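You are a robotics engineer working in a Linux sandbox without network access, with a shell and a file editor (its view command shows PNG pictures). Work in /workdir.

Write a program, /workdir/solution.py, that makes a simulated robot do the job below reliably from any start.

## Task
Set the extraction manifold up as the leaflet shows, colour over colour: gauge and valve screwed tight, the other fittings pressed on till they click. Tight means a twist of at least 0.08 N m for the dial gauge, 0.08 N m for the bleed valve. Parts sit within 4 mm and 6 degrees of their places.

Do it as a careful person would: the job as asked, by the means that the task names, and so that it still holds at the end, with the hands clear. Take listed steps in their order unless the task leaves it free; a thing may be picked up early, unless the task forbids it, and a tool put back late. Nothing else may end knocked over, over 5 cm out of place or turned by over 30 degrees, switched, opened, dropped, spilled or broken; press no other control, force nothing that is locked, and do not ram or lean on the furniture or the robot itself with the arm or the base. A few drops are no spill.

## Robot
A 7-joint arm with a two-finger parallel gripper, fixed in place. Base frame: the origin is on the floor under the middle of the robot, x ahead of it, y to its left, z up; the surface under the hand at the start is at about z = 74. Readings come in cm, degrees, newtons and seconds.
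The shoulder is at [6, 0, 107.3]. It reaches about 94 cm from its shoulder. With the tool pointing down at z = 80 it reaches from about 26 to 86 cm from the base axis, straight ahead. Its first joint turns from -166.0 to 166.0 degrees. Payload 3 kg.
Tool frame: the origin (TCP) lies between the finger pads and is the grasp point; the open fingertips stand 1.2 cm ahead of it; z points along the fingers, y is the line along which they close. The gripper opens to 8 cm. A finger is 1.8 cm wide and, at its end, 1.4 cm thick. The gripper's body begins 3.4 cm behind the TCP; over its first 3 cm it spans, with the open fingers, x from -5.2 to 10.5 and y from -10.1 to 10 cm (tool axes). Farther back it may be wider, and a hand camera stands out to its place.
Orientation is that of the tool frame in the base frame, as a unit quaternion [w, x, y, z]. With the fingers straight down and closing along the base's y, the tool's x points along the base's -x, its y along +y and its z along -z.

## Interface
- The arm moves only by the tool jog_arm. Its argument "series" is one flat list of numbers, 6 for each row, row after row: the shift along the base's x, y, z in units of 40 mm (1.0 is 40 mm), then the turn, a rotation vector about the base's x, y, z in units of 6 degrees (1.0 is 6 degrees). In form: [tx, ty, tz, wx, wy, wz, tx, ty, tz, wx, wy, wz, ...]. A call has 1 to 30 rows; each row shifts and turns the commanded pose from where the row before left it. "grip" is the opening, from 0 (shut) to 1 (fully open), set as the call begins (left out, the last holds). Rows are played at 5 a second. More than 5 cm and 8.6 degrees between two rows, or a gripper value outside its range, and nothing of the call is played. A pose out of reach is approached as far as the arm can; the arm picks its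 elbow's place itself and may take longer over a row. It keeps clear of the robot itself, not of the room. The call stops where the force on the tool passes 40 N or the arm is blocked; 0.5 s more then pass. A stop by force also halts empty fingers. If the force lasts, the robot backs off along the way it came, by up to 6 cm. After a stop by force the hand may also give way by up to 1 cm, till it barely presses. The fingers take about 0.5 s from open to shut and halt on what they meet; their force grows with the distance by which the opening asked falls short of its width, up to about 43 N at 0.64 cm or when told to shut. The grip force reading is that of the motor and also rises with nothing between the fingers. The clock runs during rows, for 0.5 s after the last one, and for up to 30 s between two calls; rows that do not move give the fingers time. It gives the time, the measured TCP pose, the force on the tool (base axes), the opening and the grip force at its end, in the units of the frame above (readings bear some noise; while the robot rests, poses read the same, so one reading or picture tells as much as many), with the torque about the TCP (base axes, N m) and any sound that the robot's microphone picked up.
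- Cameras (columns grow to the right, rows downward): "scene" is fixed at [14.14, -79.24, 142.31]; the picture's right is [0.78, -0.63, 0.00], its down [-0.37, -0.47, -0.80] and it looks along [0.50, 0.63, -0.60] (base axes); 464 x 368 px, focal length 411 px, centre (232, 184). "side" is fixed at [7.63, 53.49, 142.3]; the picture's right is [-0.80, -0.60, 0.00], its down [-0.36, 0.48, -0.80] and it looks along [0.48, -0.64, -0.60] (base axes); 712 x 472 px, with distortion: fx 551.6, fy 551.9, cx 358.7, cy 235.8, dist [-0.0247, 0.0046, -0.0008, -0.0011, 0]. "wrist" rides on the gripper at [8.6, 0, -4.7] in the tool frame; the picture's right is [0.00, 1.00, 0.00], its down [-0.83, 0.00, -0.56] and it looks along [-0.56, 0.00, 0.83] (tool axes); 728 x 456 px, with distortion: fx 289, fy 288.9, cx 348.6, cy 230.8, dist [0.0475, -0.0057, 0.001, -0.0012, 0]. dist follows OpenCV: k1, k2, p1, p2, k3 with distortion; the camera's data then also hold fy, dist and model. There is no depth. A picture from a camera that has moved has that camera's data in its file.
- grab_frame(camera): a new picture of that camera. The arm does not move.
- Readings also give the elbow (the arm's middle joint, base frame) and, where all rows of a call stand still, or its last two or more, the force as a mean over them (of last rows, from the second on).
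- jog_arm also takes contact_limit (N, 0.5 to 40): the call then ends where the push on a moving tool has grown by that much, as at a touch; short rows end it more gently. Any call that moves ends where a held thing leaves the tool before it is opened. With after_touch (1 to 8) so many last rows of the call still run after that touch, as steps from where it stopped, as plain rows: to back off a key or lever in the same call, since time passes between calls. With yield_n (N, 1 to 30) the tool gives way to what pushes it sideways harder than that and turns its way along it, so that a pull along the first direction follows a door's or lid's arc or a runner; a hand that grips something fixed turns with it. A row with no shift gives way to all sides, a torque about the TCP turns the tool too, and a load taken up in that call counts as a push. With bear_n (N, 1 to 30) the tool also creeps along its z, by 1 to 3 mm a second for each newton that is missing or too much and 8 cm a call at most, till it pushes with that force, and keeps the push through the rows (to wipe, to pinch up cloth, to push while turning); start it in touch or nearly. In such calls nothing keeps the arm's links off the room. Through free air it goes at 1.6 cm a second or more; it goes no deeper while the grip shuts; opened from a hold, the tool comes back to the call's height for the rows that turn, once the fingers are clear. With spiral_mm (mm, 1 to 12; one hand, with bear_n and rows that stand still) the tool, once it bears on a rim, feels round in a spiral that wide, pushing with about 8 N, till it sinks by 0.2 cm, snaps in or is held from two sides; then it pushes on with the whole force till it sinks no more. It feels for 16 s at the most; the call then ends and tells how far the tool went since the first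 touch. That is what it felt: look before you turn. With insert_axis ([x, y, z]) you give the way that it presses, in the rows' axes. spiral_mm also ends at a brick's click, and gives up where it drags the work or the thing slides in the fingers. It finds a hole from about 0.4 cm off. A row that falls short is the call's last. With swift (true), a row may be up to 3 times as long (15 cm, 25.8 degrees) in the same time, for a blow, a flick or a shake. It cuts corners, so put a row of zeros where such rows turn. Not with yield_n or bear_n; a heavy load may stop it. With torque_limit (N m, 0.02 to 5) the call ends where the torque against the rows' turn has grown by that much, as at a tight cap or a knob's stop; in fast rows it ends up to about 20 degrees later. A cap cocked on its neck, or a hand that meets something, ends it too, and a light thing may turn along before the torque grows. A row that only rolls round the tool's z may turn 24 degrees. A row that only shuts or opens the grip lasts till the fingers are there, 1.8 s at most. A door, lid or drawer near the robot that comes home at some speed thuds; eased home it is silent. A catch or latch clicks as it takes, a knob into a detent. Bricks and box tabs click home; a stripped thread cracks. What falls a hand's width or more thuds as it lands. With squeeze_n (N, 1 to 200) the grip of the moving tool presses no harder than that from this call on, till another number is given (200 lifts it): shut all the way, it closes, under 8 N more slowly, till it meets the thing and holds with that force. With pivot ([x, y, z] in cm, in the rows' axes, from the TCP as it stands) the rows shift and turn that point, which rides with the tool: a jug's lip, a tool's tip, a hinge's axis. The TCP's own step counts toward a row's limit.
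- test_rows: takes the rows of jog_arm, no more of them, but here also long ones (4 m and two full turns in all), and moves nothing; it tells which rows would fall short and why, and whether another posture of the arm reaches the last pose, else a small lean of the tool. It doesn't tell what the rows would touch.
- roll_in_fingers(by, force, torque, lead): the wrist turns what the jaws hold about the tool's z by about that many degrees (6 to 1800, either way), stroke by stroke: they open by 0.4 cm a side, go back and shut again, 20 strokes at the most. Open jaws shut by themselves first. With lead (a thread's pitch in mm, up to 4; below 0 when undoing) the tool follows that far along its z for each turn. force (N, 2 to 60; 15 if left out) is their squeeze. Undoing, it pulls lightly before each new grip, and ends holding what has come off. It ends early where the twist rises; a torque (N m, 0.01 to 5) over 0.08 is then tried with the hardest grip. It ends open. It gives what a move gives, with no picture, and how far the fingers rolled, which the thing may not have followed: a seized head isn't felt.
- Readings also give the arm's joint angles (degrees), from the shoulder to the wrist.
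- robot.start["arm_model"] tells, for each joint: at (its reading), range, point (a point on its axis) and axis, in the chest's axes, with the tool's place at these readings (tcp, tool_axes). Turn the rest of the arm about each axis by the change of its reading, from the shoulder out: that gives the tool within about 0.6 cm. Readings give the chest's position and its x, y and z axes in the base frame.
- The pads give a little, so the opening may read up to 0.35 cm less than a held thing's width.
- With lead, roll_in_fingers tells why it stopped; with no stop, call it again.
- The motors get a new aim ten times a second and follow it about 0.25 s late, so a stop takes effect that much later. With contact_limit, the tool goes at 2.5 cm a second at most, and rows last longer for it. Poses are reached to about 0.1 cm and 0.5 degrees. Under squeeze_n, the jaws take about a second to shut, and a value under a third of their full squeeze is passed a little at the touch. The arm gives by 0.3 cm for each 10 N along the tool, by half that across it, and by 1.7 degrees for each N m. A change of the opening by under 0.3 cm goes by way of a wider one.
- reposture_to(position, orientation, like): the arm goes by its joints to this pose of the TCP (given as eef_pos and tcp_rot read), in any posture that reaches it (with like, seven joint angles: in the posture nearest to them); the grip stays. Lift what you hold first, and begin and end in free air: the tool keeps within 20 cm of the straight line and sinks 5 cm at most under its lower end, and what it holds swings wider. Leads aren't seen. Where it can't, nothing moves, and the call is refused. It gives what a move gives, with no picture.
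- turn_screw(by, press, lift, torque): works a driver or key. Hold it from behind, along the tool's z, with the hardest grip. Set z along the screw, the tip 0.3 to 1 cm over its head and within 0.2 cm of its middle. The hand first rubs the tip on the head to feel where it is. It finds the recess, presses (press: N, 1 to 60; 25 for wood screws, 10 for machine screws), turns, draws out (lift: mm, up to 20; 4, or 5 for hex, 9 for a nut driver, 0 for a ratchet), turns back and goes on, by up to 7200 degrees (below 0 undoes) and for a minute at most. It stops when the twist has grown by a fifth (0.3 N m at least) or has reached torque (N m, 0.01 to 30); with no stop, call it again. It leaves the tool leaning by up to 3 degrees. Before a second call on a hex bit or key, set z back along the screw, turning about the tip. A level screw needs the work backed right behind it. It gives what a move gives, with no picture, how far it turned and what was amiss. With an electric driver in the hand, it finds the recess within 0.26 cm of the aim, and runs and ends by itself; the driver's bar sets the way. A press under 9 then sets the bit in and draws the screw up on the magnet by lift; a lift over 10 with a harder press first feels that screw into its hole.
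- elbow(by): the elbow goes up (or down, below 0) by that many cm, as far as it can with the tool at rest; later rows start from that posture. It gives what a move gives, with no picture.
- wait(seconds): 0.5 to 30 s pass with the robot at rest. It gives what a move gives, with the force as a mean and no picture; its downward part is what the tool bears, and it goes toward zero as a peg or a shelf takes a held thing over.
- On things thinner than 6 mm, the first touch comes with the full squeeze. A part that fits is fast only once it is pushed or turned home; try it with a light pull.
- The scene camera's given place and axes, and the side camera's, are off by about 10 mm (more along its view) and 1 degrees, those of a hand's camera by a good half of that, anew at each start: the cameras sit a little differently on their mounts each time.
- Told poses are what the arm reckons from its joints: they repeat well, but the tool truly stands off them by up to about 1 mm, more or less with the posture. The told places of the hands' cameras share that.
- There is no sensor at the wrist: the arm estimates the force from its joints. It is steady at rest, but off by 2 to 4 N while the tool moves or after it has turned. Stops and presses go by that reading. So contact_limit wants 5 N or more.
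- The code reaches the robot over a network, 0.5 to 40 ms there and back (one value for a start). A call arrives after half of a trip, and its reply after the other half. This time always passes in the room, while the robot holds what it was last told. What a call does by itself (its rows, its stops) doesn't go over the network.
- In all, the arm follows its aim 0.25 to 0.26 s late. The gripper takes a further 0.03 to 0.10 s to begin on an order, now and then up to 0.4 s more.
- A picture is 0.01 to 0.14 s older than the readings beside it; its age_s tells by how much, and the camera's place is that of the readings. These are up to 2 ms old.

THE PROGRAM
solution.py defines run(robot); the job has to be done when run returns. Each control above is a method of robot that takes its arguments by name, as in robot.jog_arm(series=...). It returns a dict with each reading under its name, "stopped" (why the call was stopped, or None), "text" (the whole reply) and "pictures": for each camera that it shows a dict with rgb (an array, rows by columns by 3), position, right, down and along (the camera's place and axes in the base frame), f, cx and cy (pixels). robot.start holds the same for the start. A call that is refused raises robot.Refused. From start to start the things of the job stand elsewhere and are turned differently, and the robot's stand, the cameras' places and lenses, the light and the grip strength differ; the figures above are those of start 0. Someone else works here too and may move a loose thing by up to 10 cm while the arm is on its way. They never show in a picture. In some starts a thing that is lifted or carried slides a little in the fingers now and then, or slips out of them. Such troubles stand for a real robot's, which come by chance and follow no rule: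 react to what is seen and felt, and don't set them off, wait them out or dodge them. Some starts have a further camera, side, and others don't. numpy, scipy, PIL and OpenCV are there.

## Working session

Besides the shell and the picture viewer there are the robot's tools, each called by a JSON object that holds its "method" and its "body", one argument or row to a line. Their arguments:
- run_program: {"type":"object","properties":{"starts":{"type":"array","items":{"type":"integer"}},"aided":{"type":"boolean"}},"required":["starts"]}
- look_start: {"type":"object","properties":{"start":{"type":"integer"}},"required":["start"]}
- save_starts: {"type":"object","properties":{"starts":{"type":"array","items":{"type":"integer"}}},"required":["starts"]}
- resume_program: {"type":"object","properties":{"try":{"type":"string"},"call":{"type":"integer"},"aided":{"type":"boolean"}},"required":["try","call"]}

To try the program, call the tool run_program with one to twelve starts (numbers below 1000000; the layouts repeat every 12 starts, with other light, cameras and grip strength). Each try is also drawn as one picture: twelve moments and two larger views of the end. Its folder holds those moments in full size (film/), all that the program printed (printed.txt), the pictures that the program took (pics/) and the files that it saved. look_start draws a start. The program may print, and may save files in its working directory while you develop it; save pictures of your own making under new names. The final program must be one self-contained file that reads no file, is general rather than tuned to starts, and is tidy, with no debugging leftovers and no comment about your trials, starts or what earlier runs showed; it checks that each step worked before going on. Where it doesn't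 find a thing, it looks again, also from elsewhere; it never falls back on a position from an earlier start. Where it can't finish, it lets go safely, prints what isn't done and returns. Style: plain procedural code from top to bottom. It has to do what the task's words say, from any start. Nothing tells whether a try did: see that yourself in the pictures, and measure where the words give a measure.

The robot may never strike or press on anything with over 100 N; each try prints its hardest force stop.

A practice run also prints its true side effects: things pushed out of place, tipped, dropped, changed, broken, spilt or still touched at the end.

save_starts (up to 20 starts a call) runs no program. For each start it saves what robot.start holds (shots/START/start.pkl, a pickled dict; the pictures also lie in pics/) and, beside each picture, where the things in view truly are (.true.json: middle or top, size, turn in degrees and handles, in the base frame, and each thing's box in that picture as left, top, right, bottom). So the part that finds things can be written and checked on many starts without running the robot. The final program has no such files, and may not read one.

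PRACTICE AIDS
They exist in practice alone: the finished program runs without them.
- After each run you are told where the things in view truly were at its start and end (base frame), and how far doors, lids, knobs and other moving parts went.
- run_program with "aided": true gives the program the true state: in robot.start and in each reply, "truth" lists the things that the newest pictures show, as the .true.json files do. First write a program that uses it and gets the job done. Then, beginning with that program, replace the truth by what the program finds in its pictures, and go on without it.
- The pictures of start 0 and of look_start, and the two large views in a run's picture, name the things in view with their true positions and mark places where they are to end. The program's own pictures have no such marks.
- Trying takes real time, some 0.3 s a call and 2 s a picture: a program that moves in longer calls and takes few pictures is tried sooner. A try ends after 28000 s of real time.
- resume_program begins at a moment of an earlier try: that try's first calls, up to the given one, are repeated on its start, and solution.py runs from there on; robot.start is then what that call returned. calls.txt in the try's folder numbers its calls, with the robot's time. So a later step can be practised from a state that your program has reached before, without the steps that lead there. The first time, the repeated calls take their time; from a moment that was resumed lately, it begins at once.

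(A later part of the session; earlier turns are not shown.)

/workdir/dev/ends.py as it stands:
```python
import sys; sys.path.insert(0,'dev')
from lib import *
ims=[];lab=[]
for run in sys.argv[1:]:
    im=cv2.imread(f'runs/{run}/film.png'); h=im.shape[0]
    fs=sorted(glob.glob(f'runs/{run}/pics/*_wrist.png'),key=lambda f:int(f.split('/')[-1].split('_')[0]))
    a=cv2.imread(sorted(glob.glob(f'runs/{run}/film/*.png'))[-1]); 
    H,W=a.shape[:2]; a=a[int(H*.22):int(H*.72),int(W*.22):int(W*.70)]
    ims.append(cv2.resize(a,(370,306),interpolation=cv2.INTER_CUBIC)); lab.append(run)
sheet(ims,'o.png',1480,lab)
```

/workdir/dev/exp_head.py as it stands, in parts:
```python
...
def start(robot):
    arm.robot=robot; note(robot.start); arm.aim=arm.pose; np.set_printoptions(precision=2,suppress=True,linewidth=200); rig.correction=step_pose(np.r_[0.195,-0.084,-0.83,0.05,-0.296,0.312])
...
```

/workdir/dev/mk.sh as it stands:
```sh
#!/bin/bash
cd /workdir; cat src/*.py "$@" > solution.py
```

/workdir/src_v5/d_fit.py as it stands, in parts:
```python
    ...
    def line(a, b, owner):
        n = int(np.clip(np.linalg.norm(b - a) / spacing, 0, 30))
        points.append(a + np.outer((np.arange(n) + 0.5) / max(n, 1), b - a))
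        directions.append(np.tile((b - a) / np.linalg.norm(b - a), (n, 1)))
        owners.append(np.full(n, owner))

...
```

{"method": "run_program", "body": {
  "starts": [60,61,62,63,64,65,66,67,68,69,70,71]
}}

```text
start 60: the program ran to its end; ended at 842 s after 439 calls; force stops 0; side effects: none; picture: runs/035_start60/film.png
truly, at the start (base frame, cm): manifold tank middle [61.6, -10.1, 79.7], turned -110.0 degrees; collection rack middle [69.9, 18.8, 78.9], turned -88.0 degrees; tank gasket middle [56.4, 15.0, 74.5], turned -99.0 degrees; manifold lid middle [70.5, -36.2, 77.0], turned -108.0 degrees; red banded tube middle [85.6, 14.4, 78.9], turned -101.0 degrees; yellow banded tube middle [87.2, 23.1, 78.9], turned -101.0 degrees; green banded tube middle [84.8, 10.1, 78.9], turned -101.0 degrees; blue banded tube middle [86.4, 18.7, 78.9], turned -101.0 degrees; dial gauge middle [55.3, -33.6, 77.1], turned -113.0 degrees; bleed valve middle [52.3, -40.8, 76.9], turned -113.0 degrees; hose nipple middle [50.6, -44.8, 77.4], turned -113.0 degrees; port stopper middle [43.9, -46.8, 76.5], turned -113.0 degrees; port stopper middle [48.9, -48.9, 76.5], turned -113.0 degrees; red stopcock middle [48.6, -34.5, 77.2], turned -113.0 degrees; yellow stopcock middle [45.2, -42.6, 77.2], turned -113.0 degrees; green stopcock middle [50.3, -30.4, 77.2], turned -113.0 degrees
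truly, at the end (base frame, cm): manifold tank middle [61.6, -10.1, 79.7], turned -110.0 degrees; collection rack middle [61.8, -10.0, 79.9], turned -110.0 degrees; tank gasket middle [61.7, -10.0, 85.3], turned -110.0 degrees; manifold lid middle [61.7, -10.1, 86.3], turned -110.0 degrees; red banded tube middle [61.6, -4.9, 79.7], turned -109.0 degrees; yellow banded tube middle [60.5, -7.8, 79.7], turned -109.0 degrees; green banded tube middle [59.4, -10.7, 79.7], turned -92.0 degrees; blue banded tube middle [58.3, -13.8, 79.7], turned -109.0 degrees; dial gauge middle [66.8, -4.3, 89.0], turned -105.0 degrees; bleed valve middle [63.2, -14.2, 88.8], turned -102.0 degrees; hose nipple middle [61.5, -18.9, 89.3], turned -110.0 degrees; port stopper middle [62.5, -1.9, 88.4], turned 160.0 degrees; port stopper middle [57.1, -16.9, 88.4], turned -109.0 degrees; red stopcock middle [61.1, -4.7, 89.1], turned -110.0 degrees; yellow stopcock middle [60.0, -7.8, 89.1], turned -110.0 degrees; green stopcock middle [58.9, -10.8, 89.1], turned -110.0 degrees

start 61: the program ran to its end; ended at 849 s after 443 calls; force stops 0; side effects: none; picture: runs/035_start61/film.png
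truly, at the start (base frame, cm): manifold tank middle [54.4, -11.4, 79.7], turned -95.0 degrees; collection rack middle [69.3, 13.5, 78.9], turned -90.0 degrees; tank gasket middle [47.6, 17.5, 74.5], turned -102.0 degrees; manifold lid middle [69.1, -39.2, 77.0], turned -96.0 degrees; red banded tube middle [85.1, 14.2, 78.9], turned -95.0 degrees; yellow banded tube middle [85.9, 22.9, 78.9], turned -95.0 degrees; green banded tube middle [84.7, 9.8, 78.9], turned -95.0 degrees; blue banded tube middle [85.5, 18.5, 78.9], turned -95.0 degrees; dial gauge middle [57.9, -30.2, 77.1], turned -101.0 degrees; bleed valve middle [56.5, -37.8, 76.9], turned -101.0 degrees; hose nipple middle [55.6, -42.1, 77.4], turned -101.0 degrees; port stopper middle [49.5, -45.4, 76.5], turned -101.0 degrees; port stopper middle [54.8, -46.5, 76.5], turned -101.0 degrees; red stopcock middle [51.6, -32.4, 77.2], turned -101.0 degrees; yellow stopcock middle [49.9, -41.0, 77.2], turned -101.0 degrees; green stopcock middle [52.4, -28.1, 77.2], turned -101.0 degrees
truly, at the end (base frame, cm): manifold tank middle [54.4, -11.4, 79.7], turned -95.0 degrees; collection rack middle [54.5, -11.3, 79.9], turned -95.0 degrees; tank gasket middle [54.4, -11.3, 85.3], turned -95.0 degrees; manifold lid middle [54.5, -11.4, 86.3], turned -95.0 degrees; red banded tube middle [53.0, -6.4, 79.7], turned -95.0 degrees; yellow banded tube middle [52.8, -9.5, 79.7], turned -95.0 degrees; green banded tube middle [52.4, -12.6, 79.7], turned -95.0 degrees; blue banded tube middle [52.1, -15.8, 79.7], turned -116.0 degrees; dial gauge middle [58.0, -4.5, 89.0], turned -179.0 degrees; bleed valve middle [57.0, -15.0, 88.8], turned -89.0 degrees; hose nipple middle [56.5, -20.0, 89.3], turned -95.0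 degrees; port stopper middle [53.3, -3.2, 88.4], turned 174.0 degrees; port stopper middle [51.7, -19.1, 88.4], turned -95.0 degrees; red stopcock middle [52.5, -6.4, 89.1], turned -96.0 degrees; yellow stopcock middle [52.2, -9.6, 89.1], turned -95.0 degrees; green stopcock middle [51.9, -12.7, 89.1], turned -96.0 degrees

start 62: the program ran to its end; ended at 850 s after 440 calls; force stops 0; side effects: none; picture: runs/035_start62/film.png
truly, at the start (base frame, cm): manifold tank middle [59.5, -10.9, 79.7], turned -74.0 degrees; collection rack middle [69.1, 14.8, 78.9], turned -90.0 degrees; tank gasket middle [55.0, 19.0, 74.5], turned -102.0 degrees; manifold lid middle [70.9, -38.9, 77.0], turned -94.0 degrees; red banded tube middle [83.9, 11.1, 78.9], turned -84.0 degrees; yellow banded tube middle [83.0, 19.9, 78.9], turned -84.0 degrees; green banded tube middle [84.3, 6.7, 78.9], turned -84.0 degrees; blue banded tube middle [83.4, 15.5, 78.9], turned -84.0 degrees; dial gauge middle [49.2, -28.7, 77.1], turned -71.0 degrees; bleed valve middle [51.7, -36.1, 76.9], turned -71.0 degrees; hose nipple middle [53.1, -40.2, 77.4], turned -71.0 degrees; port stopper middle [49.4, -46.1, 76.5], turned -71.0 degrees; port stopper middle [54.5, -44.4, 76.5], turned -71.0 degrees; red stopcock middle [44.8, -33.8, 77.2], turned -71.0 degrees; yellow stopcock middle [47.6, -42.1, 77.2], turned -71.0 degrees; green stopcock middle [43.4, -29.6, 77.2], turned -71.0 degrees
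truly, at the end (base frame, cm): manifold tank middle [59.5, -10.9, 79.7], turned -74.0 degrees; collection rack middle [59.6, -10.7, 79.9], turned -74.0 degrees; tank gasket middle [59.6, -10.8, 85.3], turned -74.0 degrees; manifold lid middle [59.6, -11.0, 86.3], turned -74.0 degrees; red banded tube middle [56.3, -6.8, 79.7], turned -74.0 degrees; yellow banded tube middle [57.3, -9.8, 79.7], turned -74.0 degrees; green banded tube middle [58.1, -12.7, 79.7], turned -33.0 degrees; blue banded tube middle [59.0, -15.9, 79.7], turned -75.0 degrees; dial gauge middle [60.3, -3.3, 89.0], turned -67.0 degrees; bleed valve middle [63.2, -13.5, 88.8], turned 130.0 degrees; hose nipple middle [64.6, -18.3, 89.3], turned -82.0 degrees; port stopper middle [55.4, -3.8, 88.4], turned -164.0 degrees; port stopper middle [59.9, -19.2, 88.4], turned -74.0 degrees; red stopcock middle [55.9, -7.0, 89.1], turned -74.0 degrees; yellow stopcock middle [56.8, -10.1, 89.1], turned -74.0 degrees; green stopcock middle [57.7, -13.2, 89.1], turned -74.0 degrees

start 63: the program ran to its end; ended at 977 s after 491 calls; force stops 0; side effects: none; picture: runs/035_start63/film.png
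truly, at the start (base frame, cm): manifold tank middle [59.6, -10.2, 79.7], turned -94.0 degrees; collection rack middle [68.4, 15.3, 78.9], turned -88.0 degrees; tank gasket middle [43.1, 10.3, 74.5], turned -94.0 degrees; manifold lid middle [67.9, -38.8, 77.0], turned -114.0 degrees; red banded tube middle [86.0, 16.8, 78.9], turned -71.0 degrees; yellow banded tube middle [83.1, 25.1, 78.9], turned -71.0 degrees; green banded tube middle [87.5, 12.7, 78.9], turned -71.0 degrees; blue banded tube middle [84.5, 21.0, 78.9], turned -71.0 degrees; dial gauge middle [52.6, -28.2, 77.1], turned -102.0 degrees; bleed valve middle [50.9, -35.8, 76.9], turned -102.0 degrees; hose nipple middle [50.0, -40.1, 77.4], turned -102.0 degrees; port stopper middle [43.8, -43.3, 76.5], turned -102.0 degrees; port stopper middle [49.0, -44.4, 76.5], turned -102.0 degrees; red stopcock middle [46.2, -30.3, 77.2], turned -102.0 degrees; yellow stopcock middle [44.3, -38.9, 77.2], turned -102.0 degrees; green stopcock middle [47.1, -26.0, 77.2], turned -102.0 degrees
truly, at the end (base frame, cm): manifold tank middle [59.6, -10.2, 79.7], turned -94.0 degrees; collection rack middle [59.8, -10.1, 79.9], turned -94.0 degrees; tank gasket middle [59.7, -10.2, 85.3], turned -94.0 degrees; manifold lid middle [59.7, -10.3, 86.3], turned -94.0 degrees; red banded tube middle [58.1, -5.3, 79.7], turned -94.0 degrees; yellow banded tube middle [57.9, -8.4, 79.7], turned -83.0 degrees; green banded tube middle [57.7, -11.5, 79.7], turned -94.0 degrees; blue banded tube middle [57.5, -14.8, 79.7], turned -76.0 degrees; dial gauge middle [63.0, -3.3, 89.0], turned 50.0 degrees; bleed valve middle [62.2, -13.9, 88.8], turned -85.0 degrees; hose nipple middle [61.8, -18.9, 89.3], turned -94.0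 degrees; port stopper middle [58.3, -2.2, 88.4], turned 175.0 degrees; port stopper middle [57.0, -18.1, 88.4], turned -4.0 degrees; red stopcock middle [57.6, -5.3, 89.1], turned -94.0 degrees; yellow stopcock middle [57.4, -8.5, 89.1], turned -94.0 degrees; green stopcock middle [57.1, -11.7, 89.1], turned -94.0 degrees
Trouble: the right stopper slipped out of the fingers.
Trouble: the right stopper did not click.

start 64: the program ran to its end; ended at 861 s after 454 calls; force stops 0; side effects: none; picture: runs/035_start64/film.png
truly, at the start (base frame, cm): manifold tank middle [56.8, -9.4, 79.7], turned -70.0 degrees; collection rack middle [68.5, 17.8, 78.9], turned -93.0 degrees; tank gasket middle [52.9, 16.8, 74.5], turned -73.0 degrees; manifold lid middle [69.6, -37.5, 77.0], turned -117.0 degrees; red banded tube middle [86.1, 16.2, 78.9], turned -77.0 degrees; yellow banded tube middle [84.1, 24.8, 78.9], turned -77.0 degrees; green banded tube middle [87.1, 11.9, 78.9], turned -77.0 degrees; blue banded tube middle [85.1, 20.5, 78.9], turned -77.0 degrees; dial gauge middle [54.9, -29.9, 77.1], turned -103.0 degrees; bleed valve middle [53.1, -37.5, 76.9], turned -103.0 degrees; hose nipple middle [52.1, -41.8, 77.4], turned -103.0 degrees; port stopper middle [45.8, -44.8, 76.5], turned -103.0 degrees; port stopper middle [51.1, -46.1, 76.5], turned -103.0 degrees; red stopcock middle [48.5, -31.9, 77.2], turned -103.0 degrees; yellow stopcock middle [46.4, -40.5, 77.2], turned -103.0 degrees; green stopcock middle [49.5, -27.6, 77.2], turned -103.0 degrees
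truly, at the end (base frame, cm): manifold tank middle [56.8, -9.4, 79.7], turned -70.0 degrees; collection rack middle [56.8, -9.3, 79.9], turned -70.0 degrees; tank gasket middle [56.8, -9.4, 85.3], turned -70.0 degrees; manifold lid middle [56.8, -9.4, 86.3], turned -71.0 degrees; red banded tube middle [53.3, -5.5, 79.7], turned -71.0 degrees; yellow banded tube middle [54.4, -8.5, 79.7], turned -70.0 degrees; green banded tube middle [55.5, -11.4, 79.7], turned -70.0 degrees; blue banded tube middle [56.6, -14.4, 79.7], turned -74.0 degrees; dial gauge middle [57.0, -1.7, 89.0], turned -152.0 degrees; bleed valve middle [60.5, -11.7, 88.8], turned -64.0 degrees; hose nipple middle [62.2, -16.4, 89.3], turned -71.0 degrees; port stopper middle [52.2, -2.5, 88.4], turned -161.0 degrees; port stopper middle [57.5, -17.6, 88.4], turned 20.0 degrees; red stopcock middle [52.9, -5.7, 89.1], turned -71.0 degrees; yellow stopcock middle [54.0, -8.7, 89.1], turned -71.0 degrees; green stopcock middle [55.0, -11.7, 89.1], turned -71.0 degrees

start 65: the program ran to its end; ended at 854 s after 447 calls; force stops 0; side effects: none; picture: runs/035_start65/film.png
truly, at the start (base frame, cm): manifold tank middle [58.1, -11.5, 79.7], turned -109.0 degrees; collection rack middle [69.1, 16.0, 78.9], turned -100.0 degrees; tank gasket middle [44.4, 15.9, 74.5], turned -84.0 degrees; manifold lid middle [71.4, -38.7, 77.0], turned -92.0 degrees; red banded tube middle [86.0, 13.3, 78.9], turned -77.0 degrees; yellow banded tube middle [84.0, 21.8, 78.9], turned -77.0 degrees; green banded tube middle [87.0, 9.0, 78.9], turned -77.0 degrees; blue banded tube middle [85.0, 17.6, 78.9], turned -77.0 degrees; dial gauge middle [58.3, -31.2, 77.1], turned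 -111.0 degrees; bleed valve middle [55.5, -38.5, 76.9], turned -111.0 degrees; hose nipple middle [53.9, -42.6, 77.4], turned -111.0 degrees; port stopper middle [47.2, -44.7, 76.5], turned -111.0 degrees; port stopper middle [52.3, -46.7, 76.5], turned -111.0 degrees; red stopcock middle [51.7, -32.3, 77.2], turned -111.0 degrees; yellow stopcock middle [48.5, -40.5, 77.2], turned -111.0 degrees; green stopcock middle [53.3, -28.2, 77.2], turned -111.0 degrees
truly, at the end (base frame, cm): manifold tank middle [58.2, -11.5, 79.7], turned -109.0 degrees; collection rack middle [58.3, -11.4, 79.9], turned -109.0 degrees; tank gasket middle [58.3, -11.5, 85.3], turned -109.0 degrees; manifold lid middle [58.3, -11.4, 86.3], turned -109.0 degrees; red banded tube middle [58.0, -6.3, 79.7], turned -109.0 degrees; yellow banded tube middle [56.9, -9.3, 79.7], turned -109.0 degrees; green banded tube middle [55.9, -12.2, 79.7], turned -66.0 degrees; blue banded tube middle [54.9, -15.3, 79.7], turned -109.0 degrees; dial gauge middle [63.3, -5.5, 89.0], turned 164.0 degrees; bleed valve middle [59.8, -15.6, 88.8], turned -103.0 degrees; hose nipple middle [58.2, -20.3, 89.3], turned -109.0 degrees; port stopper middle [59.0, -3.2, 88.4], turned 141.0 degrees; port stopper middle [53.8, -18.3, 88.4], turned -19.0 degrees; red stopcock middle [57.5, -6.1, 89.1], turned -109.0 degrees; yellow stopcock middle [56.5, -9.1, 89.1], turned -109.0 degrees; green stopcock middle [55.5, -12.1, 89.1], turned -109.0 degrees

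start 66: the program ran to its end; ended at 818 s after 436 calls; force stops 1, the hardest at 40 N; side effects: none; picture: runs/035_start66/film.png
truly, at the start (base frame, cm): manifold tank middle [56.7, -11.1, 79.7], turned -62.0 degrees; collection rack middle [67.9, 16.4, 78.9], turned -90.0 degrees; tank gasket middle [50.4, 18.9, 74.5], turned -90.0 degrees; manifold lid middle [74.3, -34.6, 77.0], turned -89.0 degrees; red banded tube middle [85.3, 16.8, 78.9], turned -80.0 degrees; yellow banded tube middle [83.7, 25.4, 78.9], turned -80.0 degrees; green banded tube middle [86.0, 12.4, 78.9], turned -80.0 degrees; blue banded tube middle [84.5, 21.1, 78.9], turned -80.0 degrees; dial gauge middle [59.4, -32.6, 77.1], turned -89.0 degrees; bleed valve middle [59.5, -40.4, 76.9], turned -89.0 degrees; hose nipple middle [59.6, -44.8, 77.4], turned -89.0 degrees; port stopper middle [54.3, -49.3, 76.5], turned -89.0 degrees; port stopper middle [59.7, -49.2, 76.5], turned -89.0 degrees; red stopcock middle [53.6, -36.1, 77.2], turned -89.0 degrees; yellow stopcock middle [53.8, -44.9, 77.2], turned -89.0 degrees; green stopcock middle [53.6, -31.7, 77.2], turned -89.0 degrees
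truly, at the end (base frame, cm): manifold tank middle [56.7, -11.1, 79.7], turned -62.0 degrees; collection rack middle [56.8, -11.0, 79.9], turned -62.0 degrees; tank gasket middle [56.7, -11.0, 85.3], turned -62.0 degrees; manifold lid middle [56.8, -11.2, 86.3], turned -62.0 degrees; red banded tube middle [52.8, -7.7, 79.7], turned -62.0 degrees; yellow banded tube middle [54.3, -10.5, 79.7], turned -62.0 degrees; green banded tube middle [55.7, -13.2, 79.7], turned -20.0 degrees; blue banded tube middle [57.2, -16.1, 79.7], turned -64.0 degrees; dial gauge middle [55.9, -3.5, 89.0], turned -148.0 degrees; bleed valve middle [60.9, -12.8, 88.8], turned -56.0 degrees; hose nipple middle [63.3, -17.3, 89.3], turned -62.0 degrees; port stopper middle [51.3, -5.1, 88.4], turned -152.0 degrees; port stopper middle [58.8, -19.2, 88.4], turned 19.0 degrees; red stopcock middle [52.4, -8.1, 89.1], turned -61.0 degrees; yellow stopcock middle [53.9, -10.9, 89.1], turned -63.0 degrees; green stopcock middle [55.4, -13.7, 89.1], turned -61.0 degrees

start 67: the program ran to its end; ended at 859 s after 441 calls; force stops 0; side effects: none; picture: runs/035_start67/film.png
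truly, at the start (base frame, cm): manifold tank middle [55.8, -10.0, 79.7], turned -110.0 degrees; collection rack middle [69.5, 16.3, 78.9], turned -82.0 degrees; tank gasket middle [56.7, 14.5, 74.5], turned -91.0 degrees; manifold lid middle [71.9, -28.9, 77.0], turned -92.0 degrees; red banded tube middle [85.0, 15.1, 78.9], turned -97.0 degrees; yellow banded tube middle [86.1, 23.8, 78.9], turned -97.0 degrees; green banded tube middle [84.5, 10.7, 78.9], turned -97.0 degrees; blue banded tube middle [85.6, 19.4, 78.9], turned -97.0 degrees; dial gauge middle [54.5, -31.8, 77.1], turned -88.0 degrees; bleed valve middle [54.7, -39.6, 76.9], turned -88.0 degrees; hose nipple middle [54.9, -44.0, 77.4], turned -88.0 degrees; port stopper middle [49.6, -48.6, 76.5], turned -88.0 degrees; port stopper middle [55.0, -48.4, 76.5], turned -88.0 degrees; red stopcock middle [48.8, -35.4, 77.2], turned -88.0 degrees; yellow stopcock middle [49.1, -44.2, 77.2], turned -88.0 degrees; green stopcock middle [48.6, -31.0, 77.2], turned -88.0 degrees
truly, at the end (base frame, cm): manifold tank middle [55.9, -10.0, 79.7], turned -110.0 degrees; collection rack middle [56.0, -10.0, 79.9], turned -110.0 degrees; tank gasket middle [55.9, -10.1, 85.3], turned -110.0 degrees; manifold lid middle [56.0, -10.0, 86.3], turned -110.0 degrees; red banded tube middle [55.8, -4.9, 79.7], turned -92.0 degrees; yellow banded tube middle [54.7, -7.8, 79.7], turned -110.0 degrees; green banded tube middle [53.7, -10.7, 79.7], turned -67.0 degrees; blue banded tube middle [52.6, -13.9, 79.7], turned -127.0 degrees; dial gauge middle [61.0, -4.2, 89.0], turned 169.0 degrees; bleed valve middle [57.5, -14.2, 88.8], turned -109.0 degrees; hose nipple middle [55.8, -18.9, 89.3], turned -109.0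 degrees; port stopper middle [56.8, -1.8, 88.4], turned 160.0 degrees; port stopper middle [51.4, -16.9, 88.4], turned -109.0 degrees; red stopcock middle [55.3, -4.7, 89.1], turned -110.0 degrees; yellow stopcock middle [54.2, -7.7, 89.1], turned -110.0 degrees; green stopcock middle [53.1, -10.7, 89.1], turned -110.0 degrees

start 68: the program ran to its end; ended at 848 s after 441 calls; force stops 0; side effects: none; picture: runs/035_start68/film.png
truly, at the start (base frame, cm): manifold tank middle [61.6, -9.9, 79.7], turned -63.0 degrees; collection rack middle [68.3, 14.1, 78.9], turned -86.0 degrees; tank gasket middle [55.0, 18.2, 74.5], turned -85.0 degrees; manifold lid middle [64.9, -38.8, 77.0], turned -92.0 degrees; red banded tube middle [86.8, 12.7, 78.9], turned -78.0 degrees; yellow banded tube middle [84.9, 21.3, 78.9], turned -78.0 degrees; green banded tube middle [87.7, 8.4, 78.9], turned -78.0 degrees; blue banded tube middle [85.8, 17.0, 78.9], turned -78.0 degrees; dial gauge middle [49.4, -27.2, 77.1], turned -81.0 degrees; bleed valve middle [50.5, -34.9, 76.9], turned -81.0 degrees; hose nipple middle [51.2, -39.3, 77.4], turned -81.0 degrees; port stopper middle [46.5, -44.4, 76.5], turned -81.0 degrees; port stopper middle [51.8, -43.6, 76.5], turned -81.0 degrees; red stopcock middle [44.1, -31.4, 77.2], turned -81.0 degrees; yellow stopcock middle [45.4, -40.1, 77.2], turned -81.0 degrees; green stopcock middle [43.5, -27.1, 77.2], turned -81.0 degrees
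truly, at the end (base frame, cm): manifold tank middle [61.6, -9.9, 79.7], turned -63.0 degrees; collection rack middle [61.7, -9.7, 79.9], turned -63.0 degrees; tank gasket middle [61.7, -9.8, 85.3], turned -63.0 degrees; manifold lid middle [61.6, -9.9, 86.3], turned -63.0 degrees; red banded tube middle [57.7, -6.5, 79.7], turned -63.0 degrees; yellow banded tube middle [59.2, -9.3, 79.7], turned -63.0 degrees; green banded tube middle [60.6, -12.0, 79.7], turned -64.0 degrees; blue banded tube middle [62.2, -15.0, 79.7], turned -62.0 degrees; dial gauge middle [60.7, -2.2, 89.0], turned -57.0 degrees; bleed valve middle [65.6, -11.7, 88.8], turned -56.0 degrees; hose nipple middle [67.9, -16.1, 89.3], turned -63.0 degrees; port stopper middle [56.1, -3.7, 88.4], turned -153.0 degrees; port stopper middle [63.5, -17.9, 88.4], turned -62.0 degrees; red stopcock middle [57.2, -6.8, 89.1], turned -63.0 degrees; yellow stopcock middle [58.7, -9.6, 89.1], turned -63.0 degrees; green stopcock middle [60.2, -12.5, 89.1], turned -63.0 degrees

start 69: the program ran to its end; ended at 847 s after 442 calls; force stops 0; side effects: none; picture: runs/035_start69/film.png
truly, at the start (base frame, cm): manifold tank middle [55.7, -9.8, 79.7], turned -94.0 degrees; collection rack middle [69.9, 9.8, 78.9], turned -90.0 degrees; tank gasket middle [55.3, 15.7, 74.5], turned -88.0 degrees; manifold lid middle [64.7, -39.4, 77.0], turned -86.0 degrees; red banded tube middle [84.2, 15.5, 78.9], turned -88.0 degrees; yellow banded tube middle [83.8, 24.3, 78.9], turned -88.0 degrees; green banded tube middle [84.3, 11.1, 78.9], turned -88.0 degrees; blue banded tube middle [84.0, 19.9, 78.9], turned -88.0 degrees; dial gauge middle [53.6, -27.8, 77.1], turned -108.0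 degrees; bleed valve middle [51.1, -35.2, 76.9], turned -108.0 degrees; hose nipple middle [49.7, -39.3, 77.4], turned -108.0 degrees; port stopper middle [43.2, -41.8, 76.5], turned -108.0 degrees; port stopper middle [48.4, -43.5, 76.5], turned -108.0 degrees; red stopcock middle [47.0, -29.2, 77.2], turned -108.0 degrees; yellow stopcock middle [44.2, -37.5, 77.2], turned -108.0 degrees; green stopcock middle [48.3, -25.0, 77.2], turned -108.0 degrees
truly, at the end (base frame, cm): manifold tank middle [55.7, -9.8, 79.7], turned -94.0 degrees; collection rack middle [55.7, -9.7, 79.9], turned -94.0 degrees; tank gasket middle [55.7, -9.9, 85.3], turned -94.0 degrees; manifold lid middle [55.8, -9.9, 86.3], turned -94.0 degrees; red banded tube middle [54.1, -4.8, 79.7], turned -94.0 degrees; yellow banded tube middle [53.9, -8.0, 79.7], turned -94.0 degrees; green banded tube middle [53.7, -11.0, 79.7], turned -97.0 degrees; blue banded tube middle [53.3, -14.2, 79.7], turned -95.0 degrees; dial gauge middle [59.1, -2.9, 89.0], turned -176.0 degrees; bleed valve middle [58.3, -13.5, 88.8], turned -85.0 degrees; hose nipple middle [57.9, -18.4, 89.3], turned -94.0 degrees; port stopper middle [54.4, -1.7, 88.4], turned 176.0 degrees; port stopper middle [53.2, -17.7, 88.4], turned -95.0 degrees; red stopcock middle [53.7, -4.9, 89.1], turned -94.0 degrees; yellow stopcock middle [53.5, -8.1, 89.1], turned -94.0 degrees; green stopcock middle [53.2, -11.3, 89.1], turned -94.0 degrees

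start 70: the program ran to its end; ended at 883 s after 456 calls; force stops 0; side effects: none; picture: runs/035_start70/film.png
truly, at the start (base frame, cm): manifold tank middle [61.6, -9.6, 79.7], turned -100.0 degrees; collection rack middle [69.9, 13.5, 78.9], turned -91.0 degrees; tank gasket middle [53.8, 15.4, 74.5], turned -92.0 degrees; manifold lid middle [70.2, -35.1, 77.0], turned -85.0 degrees; red banded tube middle [85.3, 12.7, 78.9], turned -118.0 degrees; yellow banded tube middle [89.5, 20.5, 78.9], turned -118.0 degrees; green banded tube middle [83.2, 8.8, 78.9], turned -118.0 degrees; blue banded tube middle [87.4, 16.6, 78.9], turned -118.0 degrees; dial gauge middle [43.5, -16.0, 77.1], turned -67.0 degrees; bleed valve middle [46.5, -23.2, 76.9], turned -67.0 degrees; hose nipple middle [48.2, -27.2, 77.4], turned -67.0 degrees; port stopper middle [44.9, -33.4, 76.5], turned -67.0 degrees; port stopper middle [49.9, -31.3, 76.5], turned -67.0 degrees; red stopcock middle [39.5, -21.3, 77.2], turned -67.0 degrees; yellow stopcock middle [42.8, -29.5, 77.2], turned -67.0 degrees; green stopcock middle [37.8, -17.3, 77.2], turned -67.0 degrees
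truly, at the end (base frame, cm): manifold tank middle [61.6, -9.6, 79.7], turned -99.0 degrees; collection rack middle [61.8, -9.5, 79.9], turned -100.0 degrees; tank gasket middle [61.6, -9.5, 85.3], turned -99.0 degrees; manifold lid middle [61.7, -9.7, 86.3], turned -99.0 degrees; red banded tube middle [60.5, -4.5, 79.7], turned -99.0 degrees; yellow banded tube middle [60.1, -7.5, 79.7], turned -139.0 degrees; green banded tube middle [59.6, -10.7, 79.7], turned -117.0 degrees; blue banded tube middle [59.1, -13.8, 79.7], turned -117.0 degrees; dial gauge middle [65.6, -3.1, 89.0], turned -94.0 degrees; bleed valve middle [63.9, -13.5, 88.8], turned -96.0 degrees; hose nipple middle [63.1, -18.5, 89.3], turned -100.0 degrees; port stopper middle [61.0, -1.5, 88.4], turned 163.0 degrees; port stopper middle [58.4, -17.3, 88.4], turned -9.0 degrees; red stopcock middle [60.1, -4.6, 89.1], turned -99.0 degrees; yellow stopcock middle [59.6, -7.7, 89.1], turned -99.0 degrees; green stopcock middle [59.0, -10.9, 89.1], turned -99.0 degrees
Trouble: the lid slipped out of the fingers.

start 71: the program ran to its end; ended at 848 s after 440 calls; force stops 0; side effects: none; picture: runs/035_start71/film.png
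truly, at the start (base frame, cm): manifold tank middle [62.4, -9.2, 79.7], turned -111.0 degrees; collection rack middle [71.7, 16.7, 78.9], turned -94.0 degrees; tank gasket middle [57.6, 15.9, 74.5], turned -86.0 degrees; manifold lid middle [62.3, -40.4, 77.0], turned -98.0 degrees; red banded tube middle [87.8, 15.3, 78.9], turned -80.0 degrees; yellow banded tube middle [86.3, 23.9, 78.9], turned -80.0 degrees; green banded tube middle [88.6, 10.9, 78.9], turned -80.0 degrees; blue banded tube middle [87.0, 19.6, 78.9], turned -80.0 degrees; dial gauge middle [48.0, -25.0, 77.1], turned -97.0 degrees; bleed valve middle [47.0, -32.7, 76.9], turned -97.0 degrees; hose nipple middle [46.5, -37.1, 77.4], turned -97.0 degrees; port stopper middle [40.7, -40.9, 76.5], turned -97.0 degrees; port stopper middle [46.0, -41.5, 76.5], turned -97.0 degrees; red stopcock middle [41.8, -27.7, 77.2], turned -97.0 degrees; yellow stopcock middle [40.7, -36.4, 77.2], turned -97.0 degrees; green stopcock middle [42.3, -23.3, 77.2], turned -97.0 degrees
truly, at the end (base frame, cm): manifold tank middle [62.4, -9.2, 79.7], turned -111.0 degrees; collection rack middle [62.6, -9.1, 79.9], turned -111.0 degrees; tank gasket middle [62.5, -9.2, 85.3], turned -111.0 degrees; manifold lid middle [62.5, -9.2, 86.3], turned -111.0 degrees; red banded tube middle [62.4, -4.0, 79.7], turned -111.0 degrees; yellow banded tube middle [61.3, -6.9, 79.7], turned -111.0 degrees; green banded tube middle [60.2, -9.8, 79.7], turned -111.0 degrees; blue banded tube middle [59.0, -12.8, 79.7], turned -111.0 degrees; dial gauge middle [67.7, -3.5, 89.0], turned 165.0 degrees; bleed valve middle [63.9, -13.4, 88.8], turned -104.0 degrees; hose nipple middle [62.1, -18.1, 89.3], turned -111.0 degrees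; port stopper middle [63.5, -1.1, 88.4], turned 159.0 degrees; port stopper middle [57.7, -16.0, 88.4], turned -21.0 degrees; red stopcock middle [62.0, -3.9, 89.1], turned -112.0 degrees; yellow stopcock middle [60.8, -6.9, 89.1], turned -111.0 degrees; green stopcock middle [59.7, -9.9, 89.1], turned -111.0 degrees
```

```bash
cd /workdir; cp solution.py dev/solution_035.py; python3 dev/ends.py $(ls runs | grep ^035); ls runs/035_start66; grep -n -i "force\|stopped" runs/035_start66/calls.txt | head; head -5 runs/035_start66/calls.txt | cut -c1-250
```

```text
calls.txt
film
film.png
pics
printed.txt
solution.py
1 2.6 s jog_arm
2 2.6 s grab_frame
3 5.3 s jog_arm
4 5.3 s grab_frame
5 8.0 s jog_arm
```

View /workdir/o.png

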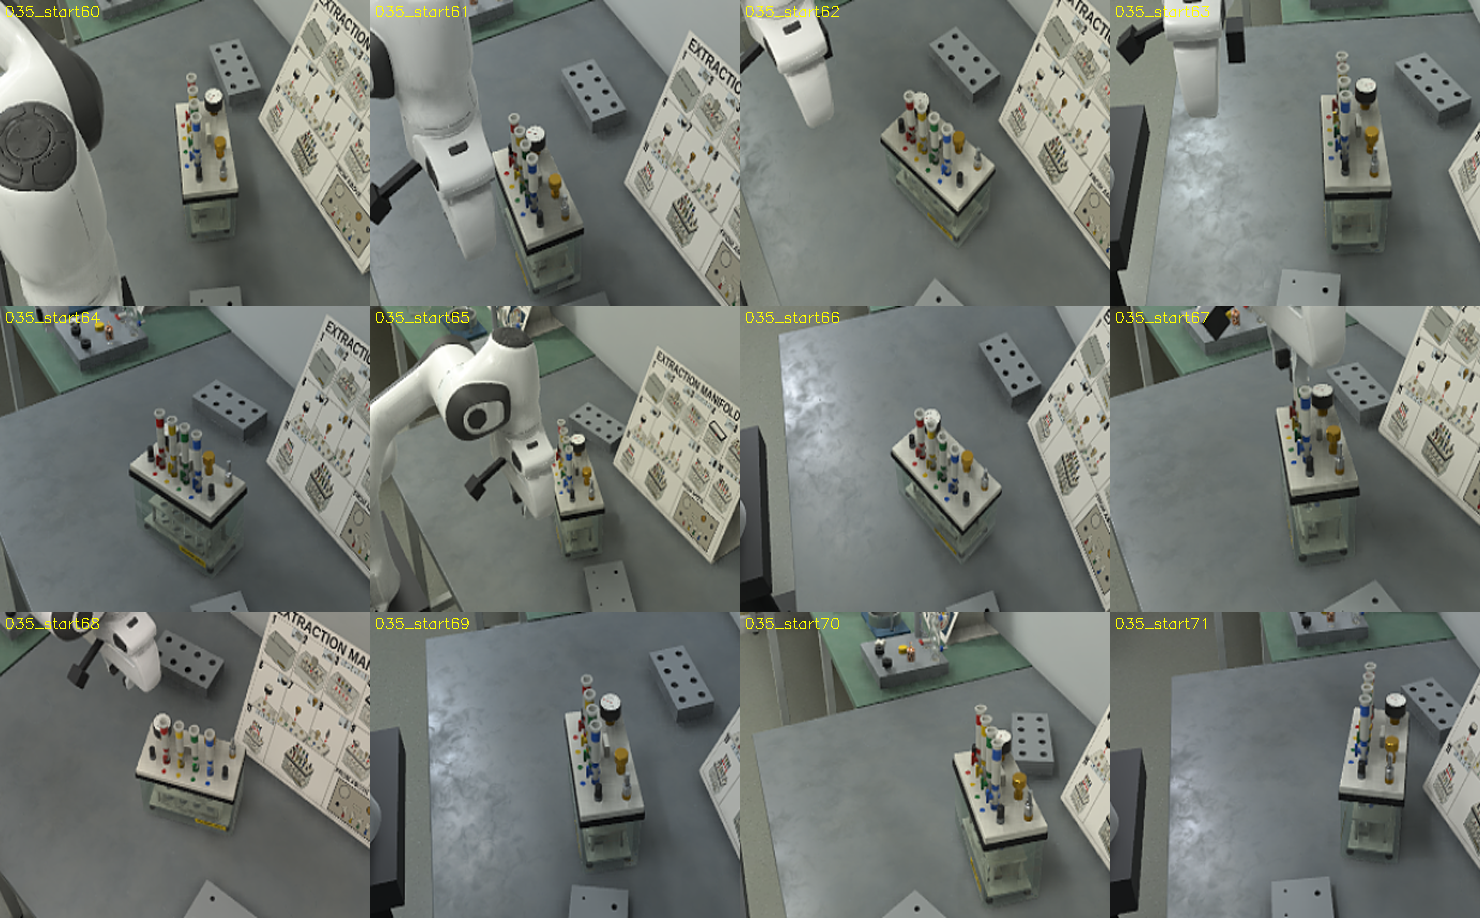

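```bash
cd /workdir && for s in 60 62 64 66 68; do echo == $s; grep -B1 roll runs/035_start$s/calls.txt | tr '\n' ';'; echo; done; dev/mk.sh dev/log.py
```

```text
== 60
189 289.1 s jog_arm;190 354.0 s roll_in_fingers;191 379.1 s roll_in_fingers;--;209 406.1 s jog_arm;210 467.3 s roll_in_fingers;211 488.8 s roll_in_fingers;
== 62
189 286.3 s jog_arm;190 352.6 s roll_in_fingers;191 374.0 s roll_in_fingers;--;209 399.9 s jog_arm;210 461.1 s roll_in_fingers;211 485.1 s roll_in_fingers;
== 64
192 291.9 s jog_arm;193 359.1 s roll_in_fingers;194 384.4 s roll_in_fingers;--;213 412.6 s jog_arm;214 474.7 s roll_in_fingers;215 497.9 s roll_in_fingers;
== 66
187 280.0 s jog_arm;188 345.1 s roll_in_fingers;189 366.6 s roll_in_fingers;--;207 392.9 s jog_arm;208 462.2 s roll_in_fingers;
== 68
190 285.2 s jog_arm;191 351.8 s roll_in_fingers;192 373.5 s roll_in_fingers;--;210 400.2 s jog_arm;211 461.7 s roll_in_fingers;212 482.4 s roll_in_fingers;
```

{"method": "run_program", "body": {
  "starts": [66,63],
  "aided": true
}}

```text
start 66: the program ran to its end; ended at 831 s after 436 calls; force stops 0; side effects: none; picture: runs/036_start66/film.png
truly, at the start (base frame, cm): manifold tank middle [56.7, -11.1, 79.7], turned -62.0 degrees; collection rack middle [67.9, 16.4, 78.9], turned -90.0 degrees; tank gasket middle [50.4, 18.9, 74.5], turned -90.0 degrees; manifold lid middle [74.3, -34.6, 77.0], turned -89.0 degrees; red banded tube middle [85.3, 16.8, 78.9], turned -80.0 degrees; yellow banded tube middle [83.7, 25.4, 78.9], turned -80.0 degrees; green banded tube middle [86.0, 12.4, 78.9], turned -80.0 degrees; blue banded tube middle [84.5, 21.1, 78.9], turned -80.0 degrees; dial gauge middle [59.4, -32.6, 77.1], turned -89.0 degrees; bleed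 valve middle [59.5, -40.4, 76.9], turned -89.0 degrees; hose nipple middle [59.6, -44.8, 77.4], turned -89.0 degrees; port stopper middle [54.3, -49.3, 76.5], turned -89.0 degrees; port stopper middle [59.7, -49.2, 76.5], turned -89.0 degrees; red stopcock middle [53.6, -36.1, 77.2], turned -89.0 degrees; yellow stopcock middle [53.8, -44.9, 77.2], turned -89.0 degrees; green stopcock middle [53.6, -31.7, 77.2], turned -89.0 degrees
truly, at the end (base frame, cm): manifold tank middle [56.7, -11.1, 79.7], turned -62.0 degrees; collection rack middle [56.8, -10.9, 79.9], turned -62.0 degrees; tank gasket middle [56.6, -11.1, 85.3], turned -62.0 degrees; manifold lid middle [56.8, -11.1, 86.3], turned -61.0 degrees; red banded tube middle [52.8, -7.7, 79.7], turned -64.0 degrees; yellow banded tube middle [54.3, -10.5, 79.7], turned -62.0 degrees; green banded tube middle [55.7, -13.2, 79.7], turned -19.0 degrees; blue banded tube middle [57.3, -16.2, 79.7], turned -72.0 degrees; dial gauge middle [55.8, -3.5, 89.0], turned -147.0 degrees; bleed valve middle [60.8, -12.8, 88.8], turned -54.0 degrees; hose nipple middle [63.2, -17.2, 89.3], turned -61.0 degrees; port stopper middle [51.2, -5.1, 88.4], turned -151.0 degrees; port stopper middle [58.8, -19.1, 88.4], turned -61.0 degrees; red stopcock middle [52.3, -8.1, 89.1], turned -61.0 degrees; yellow stopcock middle [53.9, -10.9, 89.1], turned -62.0 degrees; green stopcock middle [55.4, -13.7, 89.1], turned -61.0 degrees

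start 63: the program ran to its end; ended at 849 s after 442 calls; force stops 0; side effects: none; picture: runs/036_start63/film.png
truly, at the start (base frame, cm): manifold tank middle [59.6, -10.2, 79.7], turned -94.0 degrees; collection rack middle [68.4, 15.3, 78.9], turned -88.0 degrees; tank gasket middle [43.1, 10.3, 74.5], turned -94.0 degrees; manifold lid middle [67.9, -38.8, 77.0], turned -114.0 degrees; red banded tube middle [86.0, 16.8, 78.9], turned -71.0 degrees; yellow banded tube middle [83.1, 25.1, 78.9], turned -71.0 degrees; green banded tube middle [87.5, 12.7, 78.9], turned -71.0 degrees; blue banded tube middle [84.5, 21.0, 78.9], turned -71.0 degrees; dial gauge middle [52.6, -28.2, 77.1], turned -102.0 degrees; bleed valve middle [50.9, -35.8, 76.9], turned -102.0 degrees; hose nipple middle [50.0, -40.1, 77.4], turned -102.0 degrees; port stopper middle [43.8, -43.3, 76.5], turned -102.0 degrees; port stopper middle [49.0, -44.4, 76.5], turned -102.0 degrees; red stopcock middle [46.2, -30.3, 77.2], turned -102.0 degrees; yellow stopcock middle [44.3, -38.9, 77.2], turned -102.0 degrees; green stopcock middle [47.1, -26.0, 77.2], turned -102.0 degrees
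truly, at the end (base frame, cm): manifold tank middle [59.7, -10.2, 79.7], turned -94.0 degrees; collection rack middle [59.7, -10.1, 79.9], turned -94.0 degrees; tank gasket middle [59.7, -10.1, 85.3], turned -94.0 degrees; manifold lid middle [59.7, -10.3, 86.3], turned -94.0 degrees; red banded tube middle [58.1, -5.2, 79.7], turned -93.0 degrees; yellow banded tube middle [57.9, -8.4, 79.7], turned -95.0 degrees; green banded tube middle [57.6, -11.4, 79.7], turned -96.0 degrees; blue banded tube middle [57.5, -14.7, 79.7], turned -104.0 degrees; dial gauge middle [63.1, -3.3, 89.0], turned -177.0 degrees; bleed valve middle [62.3, -13.8, 88.8], turned -82.0 degrees; hose nipple middle [61.9, -18.8, 89.3], turned -94.0 degrees; port stopper middle [58.3, -2.1, 88.4], turned 176.0 degrees; port stopper middle [57.2, -18.1, 88.4], turned -4.0 degrees; red stopcock middle [57.7, -5.3, 89.1], turned -94.0 degrees; yellow stopcock middle [57.4, -8.5, 89.1], turned -94.0 degrees; green stopcock middle [57.2, -11.7, 89.1], turned -94.0 degrees
```

```bash
cd /workdir && python3 - <<'EOF'
import numpy as np
def calls(r):
    L=[l.split() for l in open(f'runs/{r}/calls.txt')]
    return [(int(l[0]),float(l[1]),l[3:]) for l in L]
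a=calls('035_start66'); b=calls('036_start66')
print(len(a),len(b))
def show(c,lo,hi):
    print(' '.join(f"{n}{'P' if k[0]=='grab_frame' else 'R' if k[0].startswith('roll') else 'j'}:{t-c[i-1][1]:.1f}" for i,(n,t,k) in enumerate(c) if lo<=n<=hi))
for lo in range(170,260,30):
    show(a,lo,lo+29); show(b,lo,lo+29); print()
print(set(tuple(k) for _,_,k in a))
EOF
grep -n "roll" runs/036_start66/log.txt | cut -c1-400; grep -n "roll" runs/034_start54/log.txt | cut -c1-400
```

```text
436 436
170j:3.7 171P:0.1 172j:2.7 173P:0.0 174j:5.2 175P:0.0 176j:1.6 177j:2.1 178j:1.1 179j:1.1 180P:0.0 181j:1.2 182j:3.3 183P:0.0 184j:1.9 185P:0.0 186j:1.2 187j:2.0 188R:65.1 189R:21.5 190j:1.3 191P:0.0 192j:2.9 193P:0.0 194j:5.8 195P:0.0 196j:1.7 197j:2.1 198j:1.1 199j:1.1
170j:3.7 171P:0.0 172j:2.9 173P:0.0 174j:5.4 175P:0.0 176j:1.7 177j:2.1 178j:1.1 179j:1.1 180P:0.0 181j:1.2 182j:3.6 183P:0.0 184j:1.9 185P:0.1 186j:1.2 187j:2.0 188R:66.2 189R:21.1 190j:1.3 191P:0.0 192j:2.9 193P:0.0 194j:5.8 195P:0.1 196j:1.6 197j:2.2 198j:1.1 199j:1.1

200P:0.1 201j:1.3 202j:2.9 203P:0.0 204j:2.6 205P:0.1 206j:1.1 207j:2.2 208R:69.3 209j:1.3 210P:0.0 211j:3.5 212j:0.9 213P:0.1 214j:6.0 215P:0.0 216j:1.6 217j:2.1 218j:1.2 219j:1.2 220P:0.0 221j:1.2 222j:3.1 223P:0.0 224j:2.6 225P:0.0 226j:1.2 227j:2.3 228j:0.9 229j:1.1
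200P:0.0 201j:1.2 202j:3.1 203P:0.0 204j:2.7 205P:0.0 206j:1.2 207j:2.0 208R:69.8 209j:1.3 210P:0.0 211j:3.5 212P:0.1 213j:5.9 214P:0.0 215j:1.8 216j:2.2 217j:1.1 218j:1.1 219P:0.0 220j:1.3 221j:2.9 222P:0.1 223j:2.6 224P:0.0 225j:1.4 226j:2.4 227j:0.9 228j:0.9 229j:1.3

230j:1.3 231P:0.1 232j:3.1 233P:0.0 234j:6.4 235P:0.0 236j:1.6 237j:2.1 238j:1.1 239j:1.1 240P:0.0 241j:1.2 242j:3.9 243P:0.1 244j:2.7 245P:0.0 246j:1.2 247j:2.2 248j:0.9 249j:1.1 250j:1.4 251P:0.0 252j:3.9 253P:0.0 254j:6.4 255P:0.0 256j:1.6 257j:2.1 258j:1.1 259j:1.1
230P:0.0 231j:3.6 232P:0.0 233j:6.5 234P:0.0 235j:1.6 236j:2.2 237j:1.1 238j:1.1 239P:0.0 240j:1.2 241j:4.2 242P:0.0 243j:2.8 244P:0.0 245j:1.3 246j:2.3 247j:1.0 248j:1.1 249j:1.3 250P:0.0 251j:3.8 252P:0.0 253j:6.6 254P:0.0 255j:1.7 256j:2.1 257j:1.1 258j:1.1 259P:0.1

{('jog_arm',), ('grab_frame',), ('roll_in_fingers',)}
121:[188|352]    roll_in_fingers None [] F [2.4, -8.0, -1.6] w 6.17 ['fingers rolled: 1070.0']
122:[189|373]    roll_in_fingers the twist at the wrist rose to the torque asked for [] F [0.8, -1.1, 0.1] w 6.17 ['fingers rolled: 2.0']
136:[208|470]    roll_in_fingers the twist at the wrist rose to the torque asked for [] F [-0.2, -5.9, -1.5] w 3.71 ['fingers rolled: 1032.0']
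134:[208|398]    roll_in_fingers None [] F [-1.6, 1.0, -8.2] w 6.16 ['fingers rolled: 1040.0']
135:[209|422]    roll_in_fingers the twist at the wrist rose to the torque asked for [] F [-0.3, -1.1, -0.6] w 6.16 ['fingers rolled: 22.0']
148:[228|512]    roll_in_fingers None [] F [1.2, 1.4, -6.3] w 3.63 ['fingers rolled: 1050.0']
149:[229|535]    roll_in_fingers the twist at the wrist rose to the torque asked for [] F [1.3, -2.1, 3.3] w 3.74 ['fingers rolled: 27.0']
```

```bash
cd /workdir && python3 - <<'EOF'
import difflib
def calls(r):
    L=[l.split() for l in open(f'runs/{r}/calls.txt')]
    T=[0]+[float(l[1]) for l in L]
    return [(int(l[0]),'P' if l[3]=='grab_frame' else 'R' if l[3].startswith('roll') else 'j',T[i+1]-T[i]) for i,l in enumerate(L)]
def groups(c):
    out=[[]]
    for x in c:
        if x[1]=='P': out.append([])
        else: out[-1].append(x)
    return out
a=groups(calls('035_start66')); b=groups(calls('036_start66'))
print(len(a),len(b))
for x,y in zip(a,b):
    if len(x)!=len(y) or any(abs(p[2]-q[2])>0.7 for p,q in zip(x,y)):
        print(x[0][0],[round(p[2],1) for p in x],'|',y[0][0],[round(p[2],1) for p in y])
EOF
cat > solution.py <<'EOF'
def run(robot):
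    print(robot.start["text"][:900])
EOF
```

```text
136 136
23 [2.8] | 23 [3.6]
25 [1.6] | 25 [2.4]
135 [1.1, 1.9, 1.8, 0.9, 1.9, 1.4, 1.3, 3.3] | 135 [1.2, 1.9, 1.7, 0.9, 2.8, 1.3, 1.3, 3.4]
186 [1.2, 2.0, 65.1, 21.5, 1.3] | 186 [1.2, 2.0, 66.2, 21.1, 1.3]
211 [3.5, 0.9] | 211 [3.5]
261 [1.2, 4.9] | 260 [1.2, 3.3]
272 [2.2] | 271 [3.0]
288 [2.4, 1.0, 0.9, 1.3] | 287 [3.4, 0.9, 1.1, 1.3]
376 [3.4] | 375 [4.2, 0.9]
380 [1.5, 2.1, 1.1, 1.1] | 380 [1.4, 2.1, 1.1, 1.9]
```

{"method": "resume_program", "body": {
  "try": "035_start66",
  "call": 208
}}

```text
start 66: the program ran to its end; ended at 462 s after 0 calls; force stops 1, the hardest at 40 N; side effects: none; picture: runs/037_start66/film.png
truly, at the start (base frame, cm): manifold tank middle [56.7, -11.1, 79.7], turned -62.0 degrees; collection rack middle [67.9, 16.4, 78.9], turned -90.0 degrees; tank gasket middle [50.4, 18.9, 74.5], turned -90.0 degrees; manifold lid middle [74.3, -34.6, 77.0], turned -89.0 degrees; red banded tube middle [85.3, 16.8, 78.9], turned -80.0 degrees; yellow banded tube middle [83.7, 25.4, 78.9], turned -80.0 degrees; green banded tube middle [86.0, 12.4, 78.9], turned -80.0 degrees; blue banded tube middle [84.5, 21.1, 78.9], turned -80.0 degrees; dial gauge middle [59.4, -32.6, 77.1], turned -89.0 degrees; bleed valve middle [59.5, -40.4, 76.9], turned -89.0 degrees; hose nipple middle [59.6, -44.8, 77.4], turned -89.0 degrees; port stopper middle [54.3, -49.3, 76.5], turned -89.0 degrees; port stopper middle [59.7, -49.2, 76.5], turned -89.0 degrees; red stopcock middle [53.6, -36.1, 77.2], turned -89.0 degrees; yellow stopcock middle [53.8, -44.9, 77.2], turned -89.0 degrees; green stopcock middle [53.6, -31.7, 77.2], turned -89.0 degrees
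truly, at the end (base frame, cm): manifold tank middle [56.7, -11.1, 79.7], turned -62.0 degrees; collection rack middle [56.8, -11.0, 79.9], turned -62.0 degrees; tank gasket middle [56.7, -11.0, 85.3], turned -62.0 degrees; manifold lid middle [56.6, -11.2, 86.3], turned -62.0 degrees; red banded tube middle [52.8, -7.7, 79.7], turned -62.0 degrees; yellow banded tube middle [54.3, -10.5, 79.7], turned -61.0 degrees; green banded tube middle [55.7, -13.2, 79.7], turned -20.0 degrees; blue banded tube middle [57.2, -16.1, 79.7], turned -64.0 degrees; dial gauge middle [55.7, -3.5, 89.0], turned -147.0 degrees; bleed valve middle [60.7, -12.9, 88.8], turned -56.0 degrees; hose nipple middle [59.6, -44.8, 77.4], turned -89.0 degrees; port stopper middle [54.3, -49.3, 76.5], turned -89.0 degrees; port stopper middle [59.7, -49.2, 76.5], turned -89.0 degrees; red stopcock middle [53.6, -36.1, 77.2], turned -89.0 degrees; yellow stopcock middle [53.8, -44.9, 77.2], turned -89.0 degrees; green stopcock middle [53.6, -31.7, 77.2], turned -89.0 degrees
time: 462.2
eef_pos: [60.71, -12.83, 90.54]
tcp_rot: [-0.007, 0.695, 0.719, -0.005]
contact_force: [-0.8, -6.4, -1.3]
mean force: [-0.8, -6.39, -1.34]
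moment: [0.9, -0.08, -0.13]
grip_width: 3.71
grasp_force: 0.0
joint angles: [24.8, 20.5, -38.6, 123.2, 18.6, 43.0, 62.0]
elbow: [23.7, 2.51, 134.59]
chest position: [-0.0, -0.01, 107.29]
chest axes: [[1.0, 0.0, 0.0], [0.0, 1.0, 0.0], [0.0, 0.0, 1.0]]
stops so far: 1, the hardest at 40 N
fingers rolled: 1032.0
strokes: 8
stopped: the twist at the wrist rose to the torque asked for
```

```bash
cd /workdir && cat > solution.py <<'EOF'
def run(robot):
    print([line for line in robot.start["text"].splitlines() if line.startswith(("eef", "contact", "moment", "stop", "fingers", "strokes"))])
EOF
```

```text
(no output)
```

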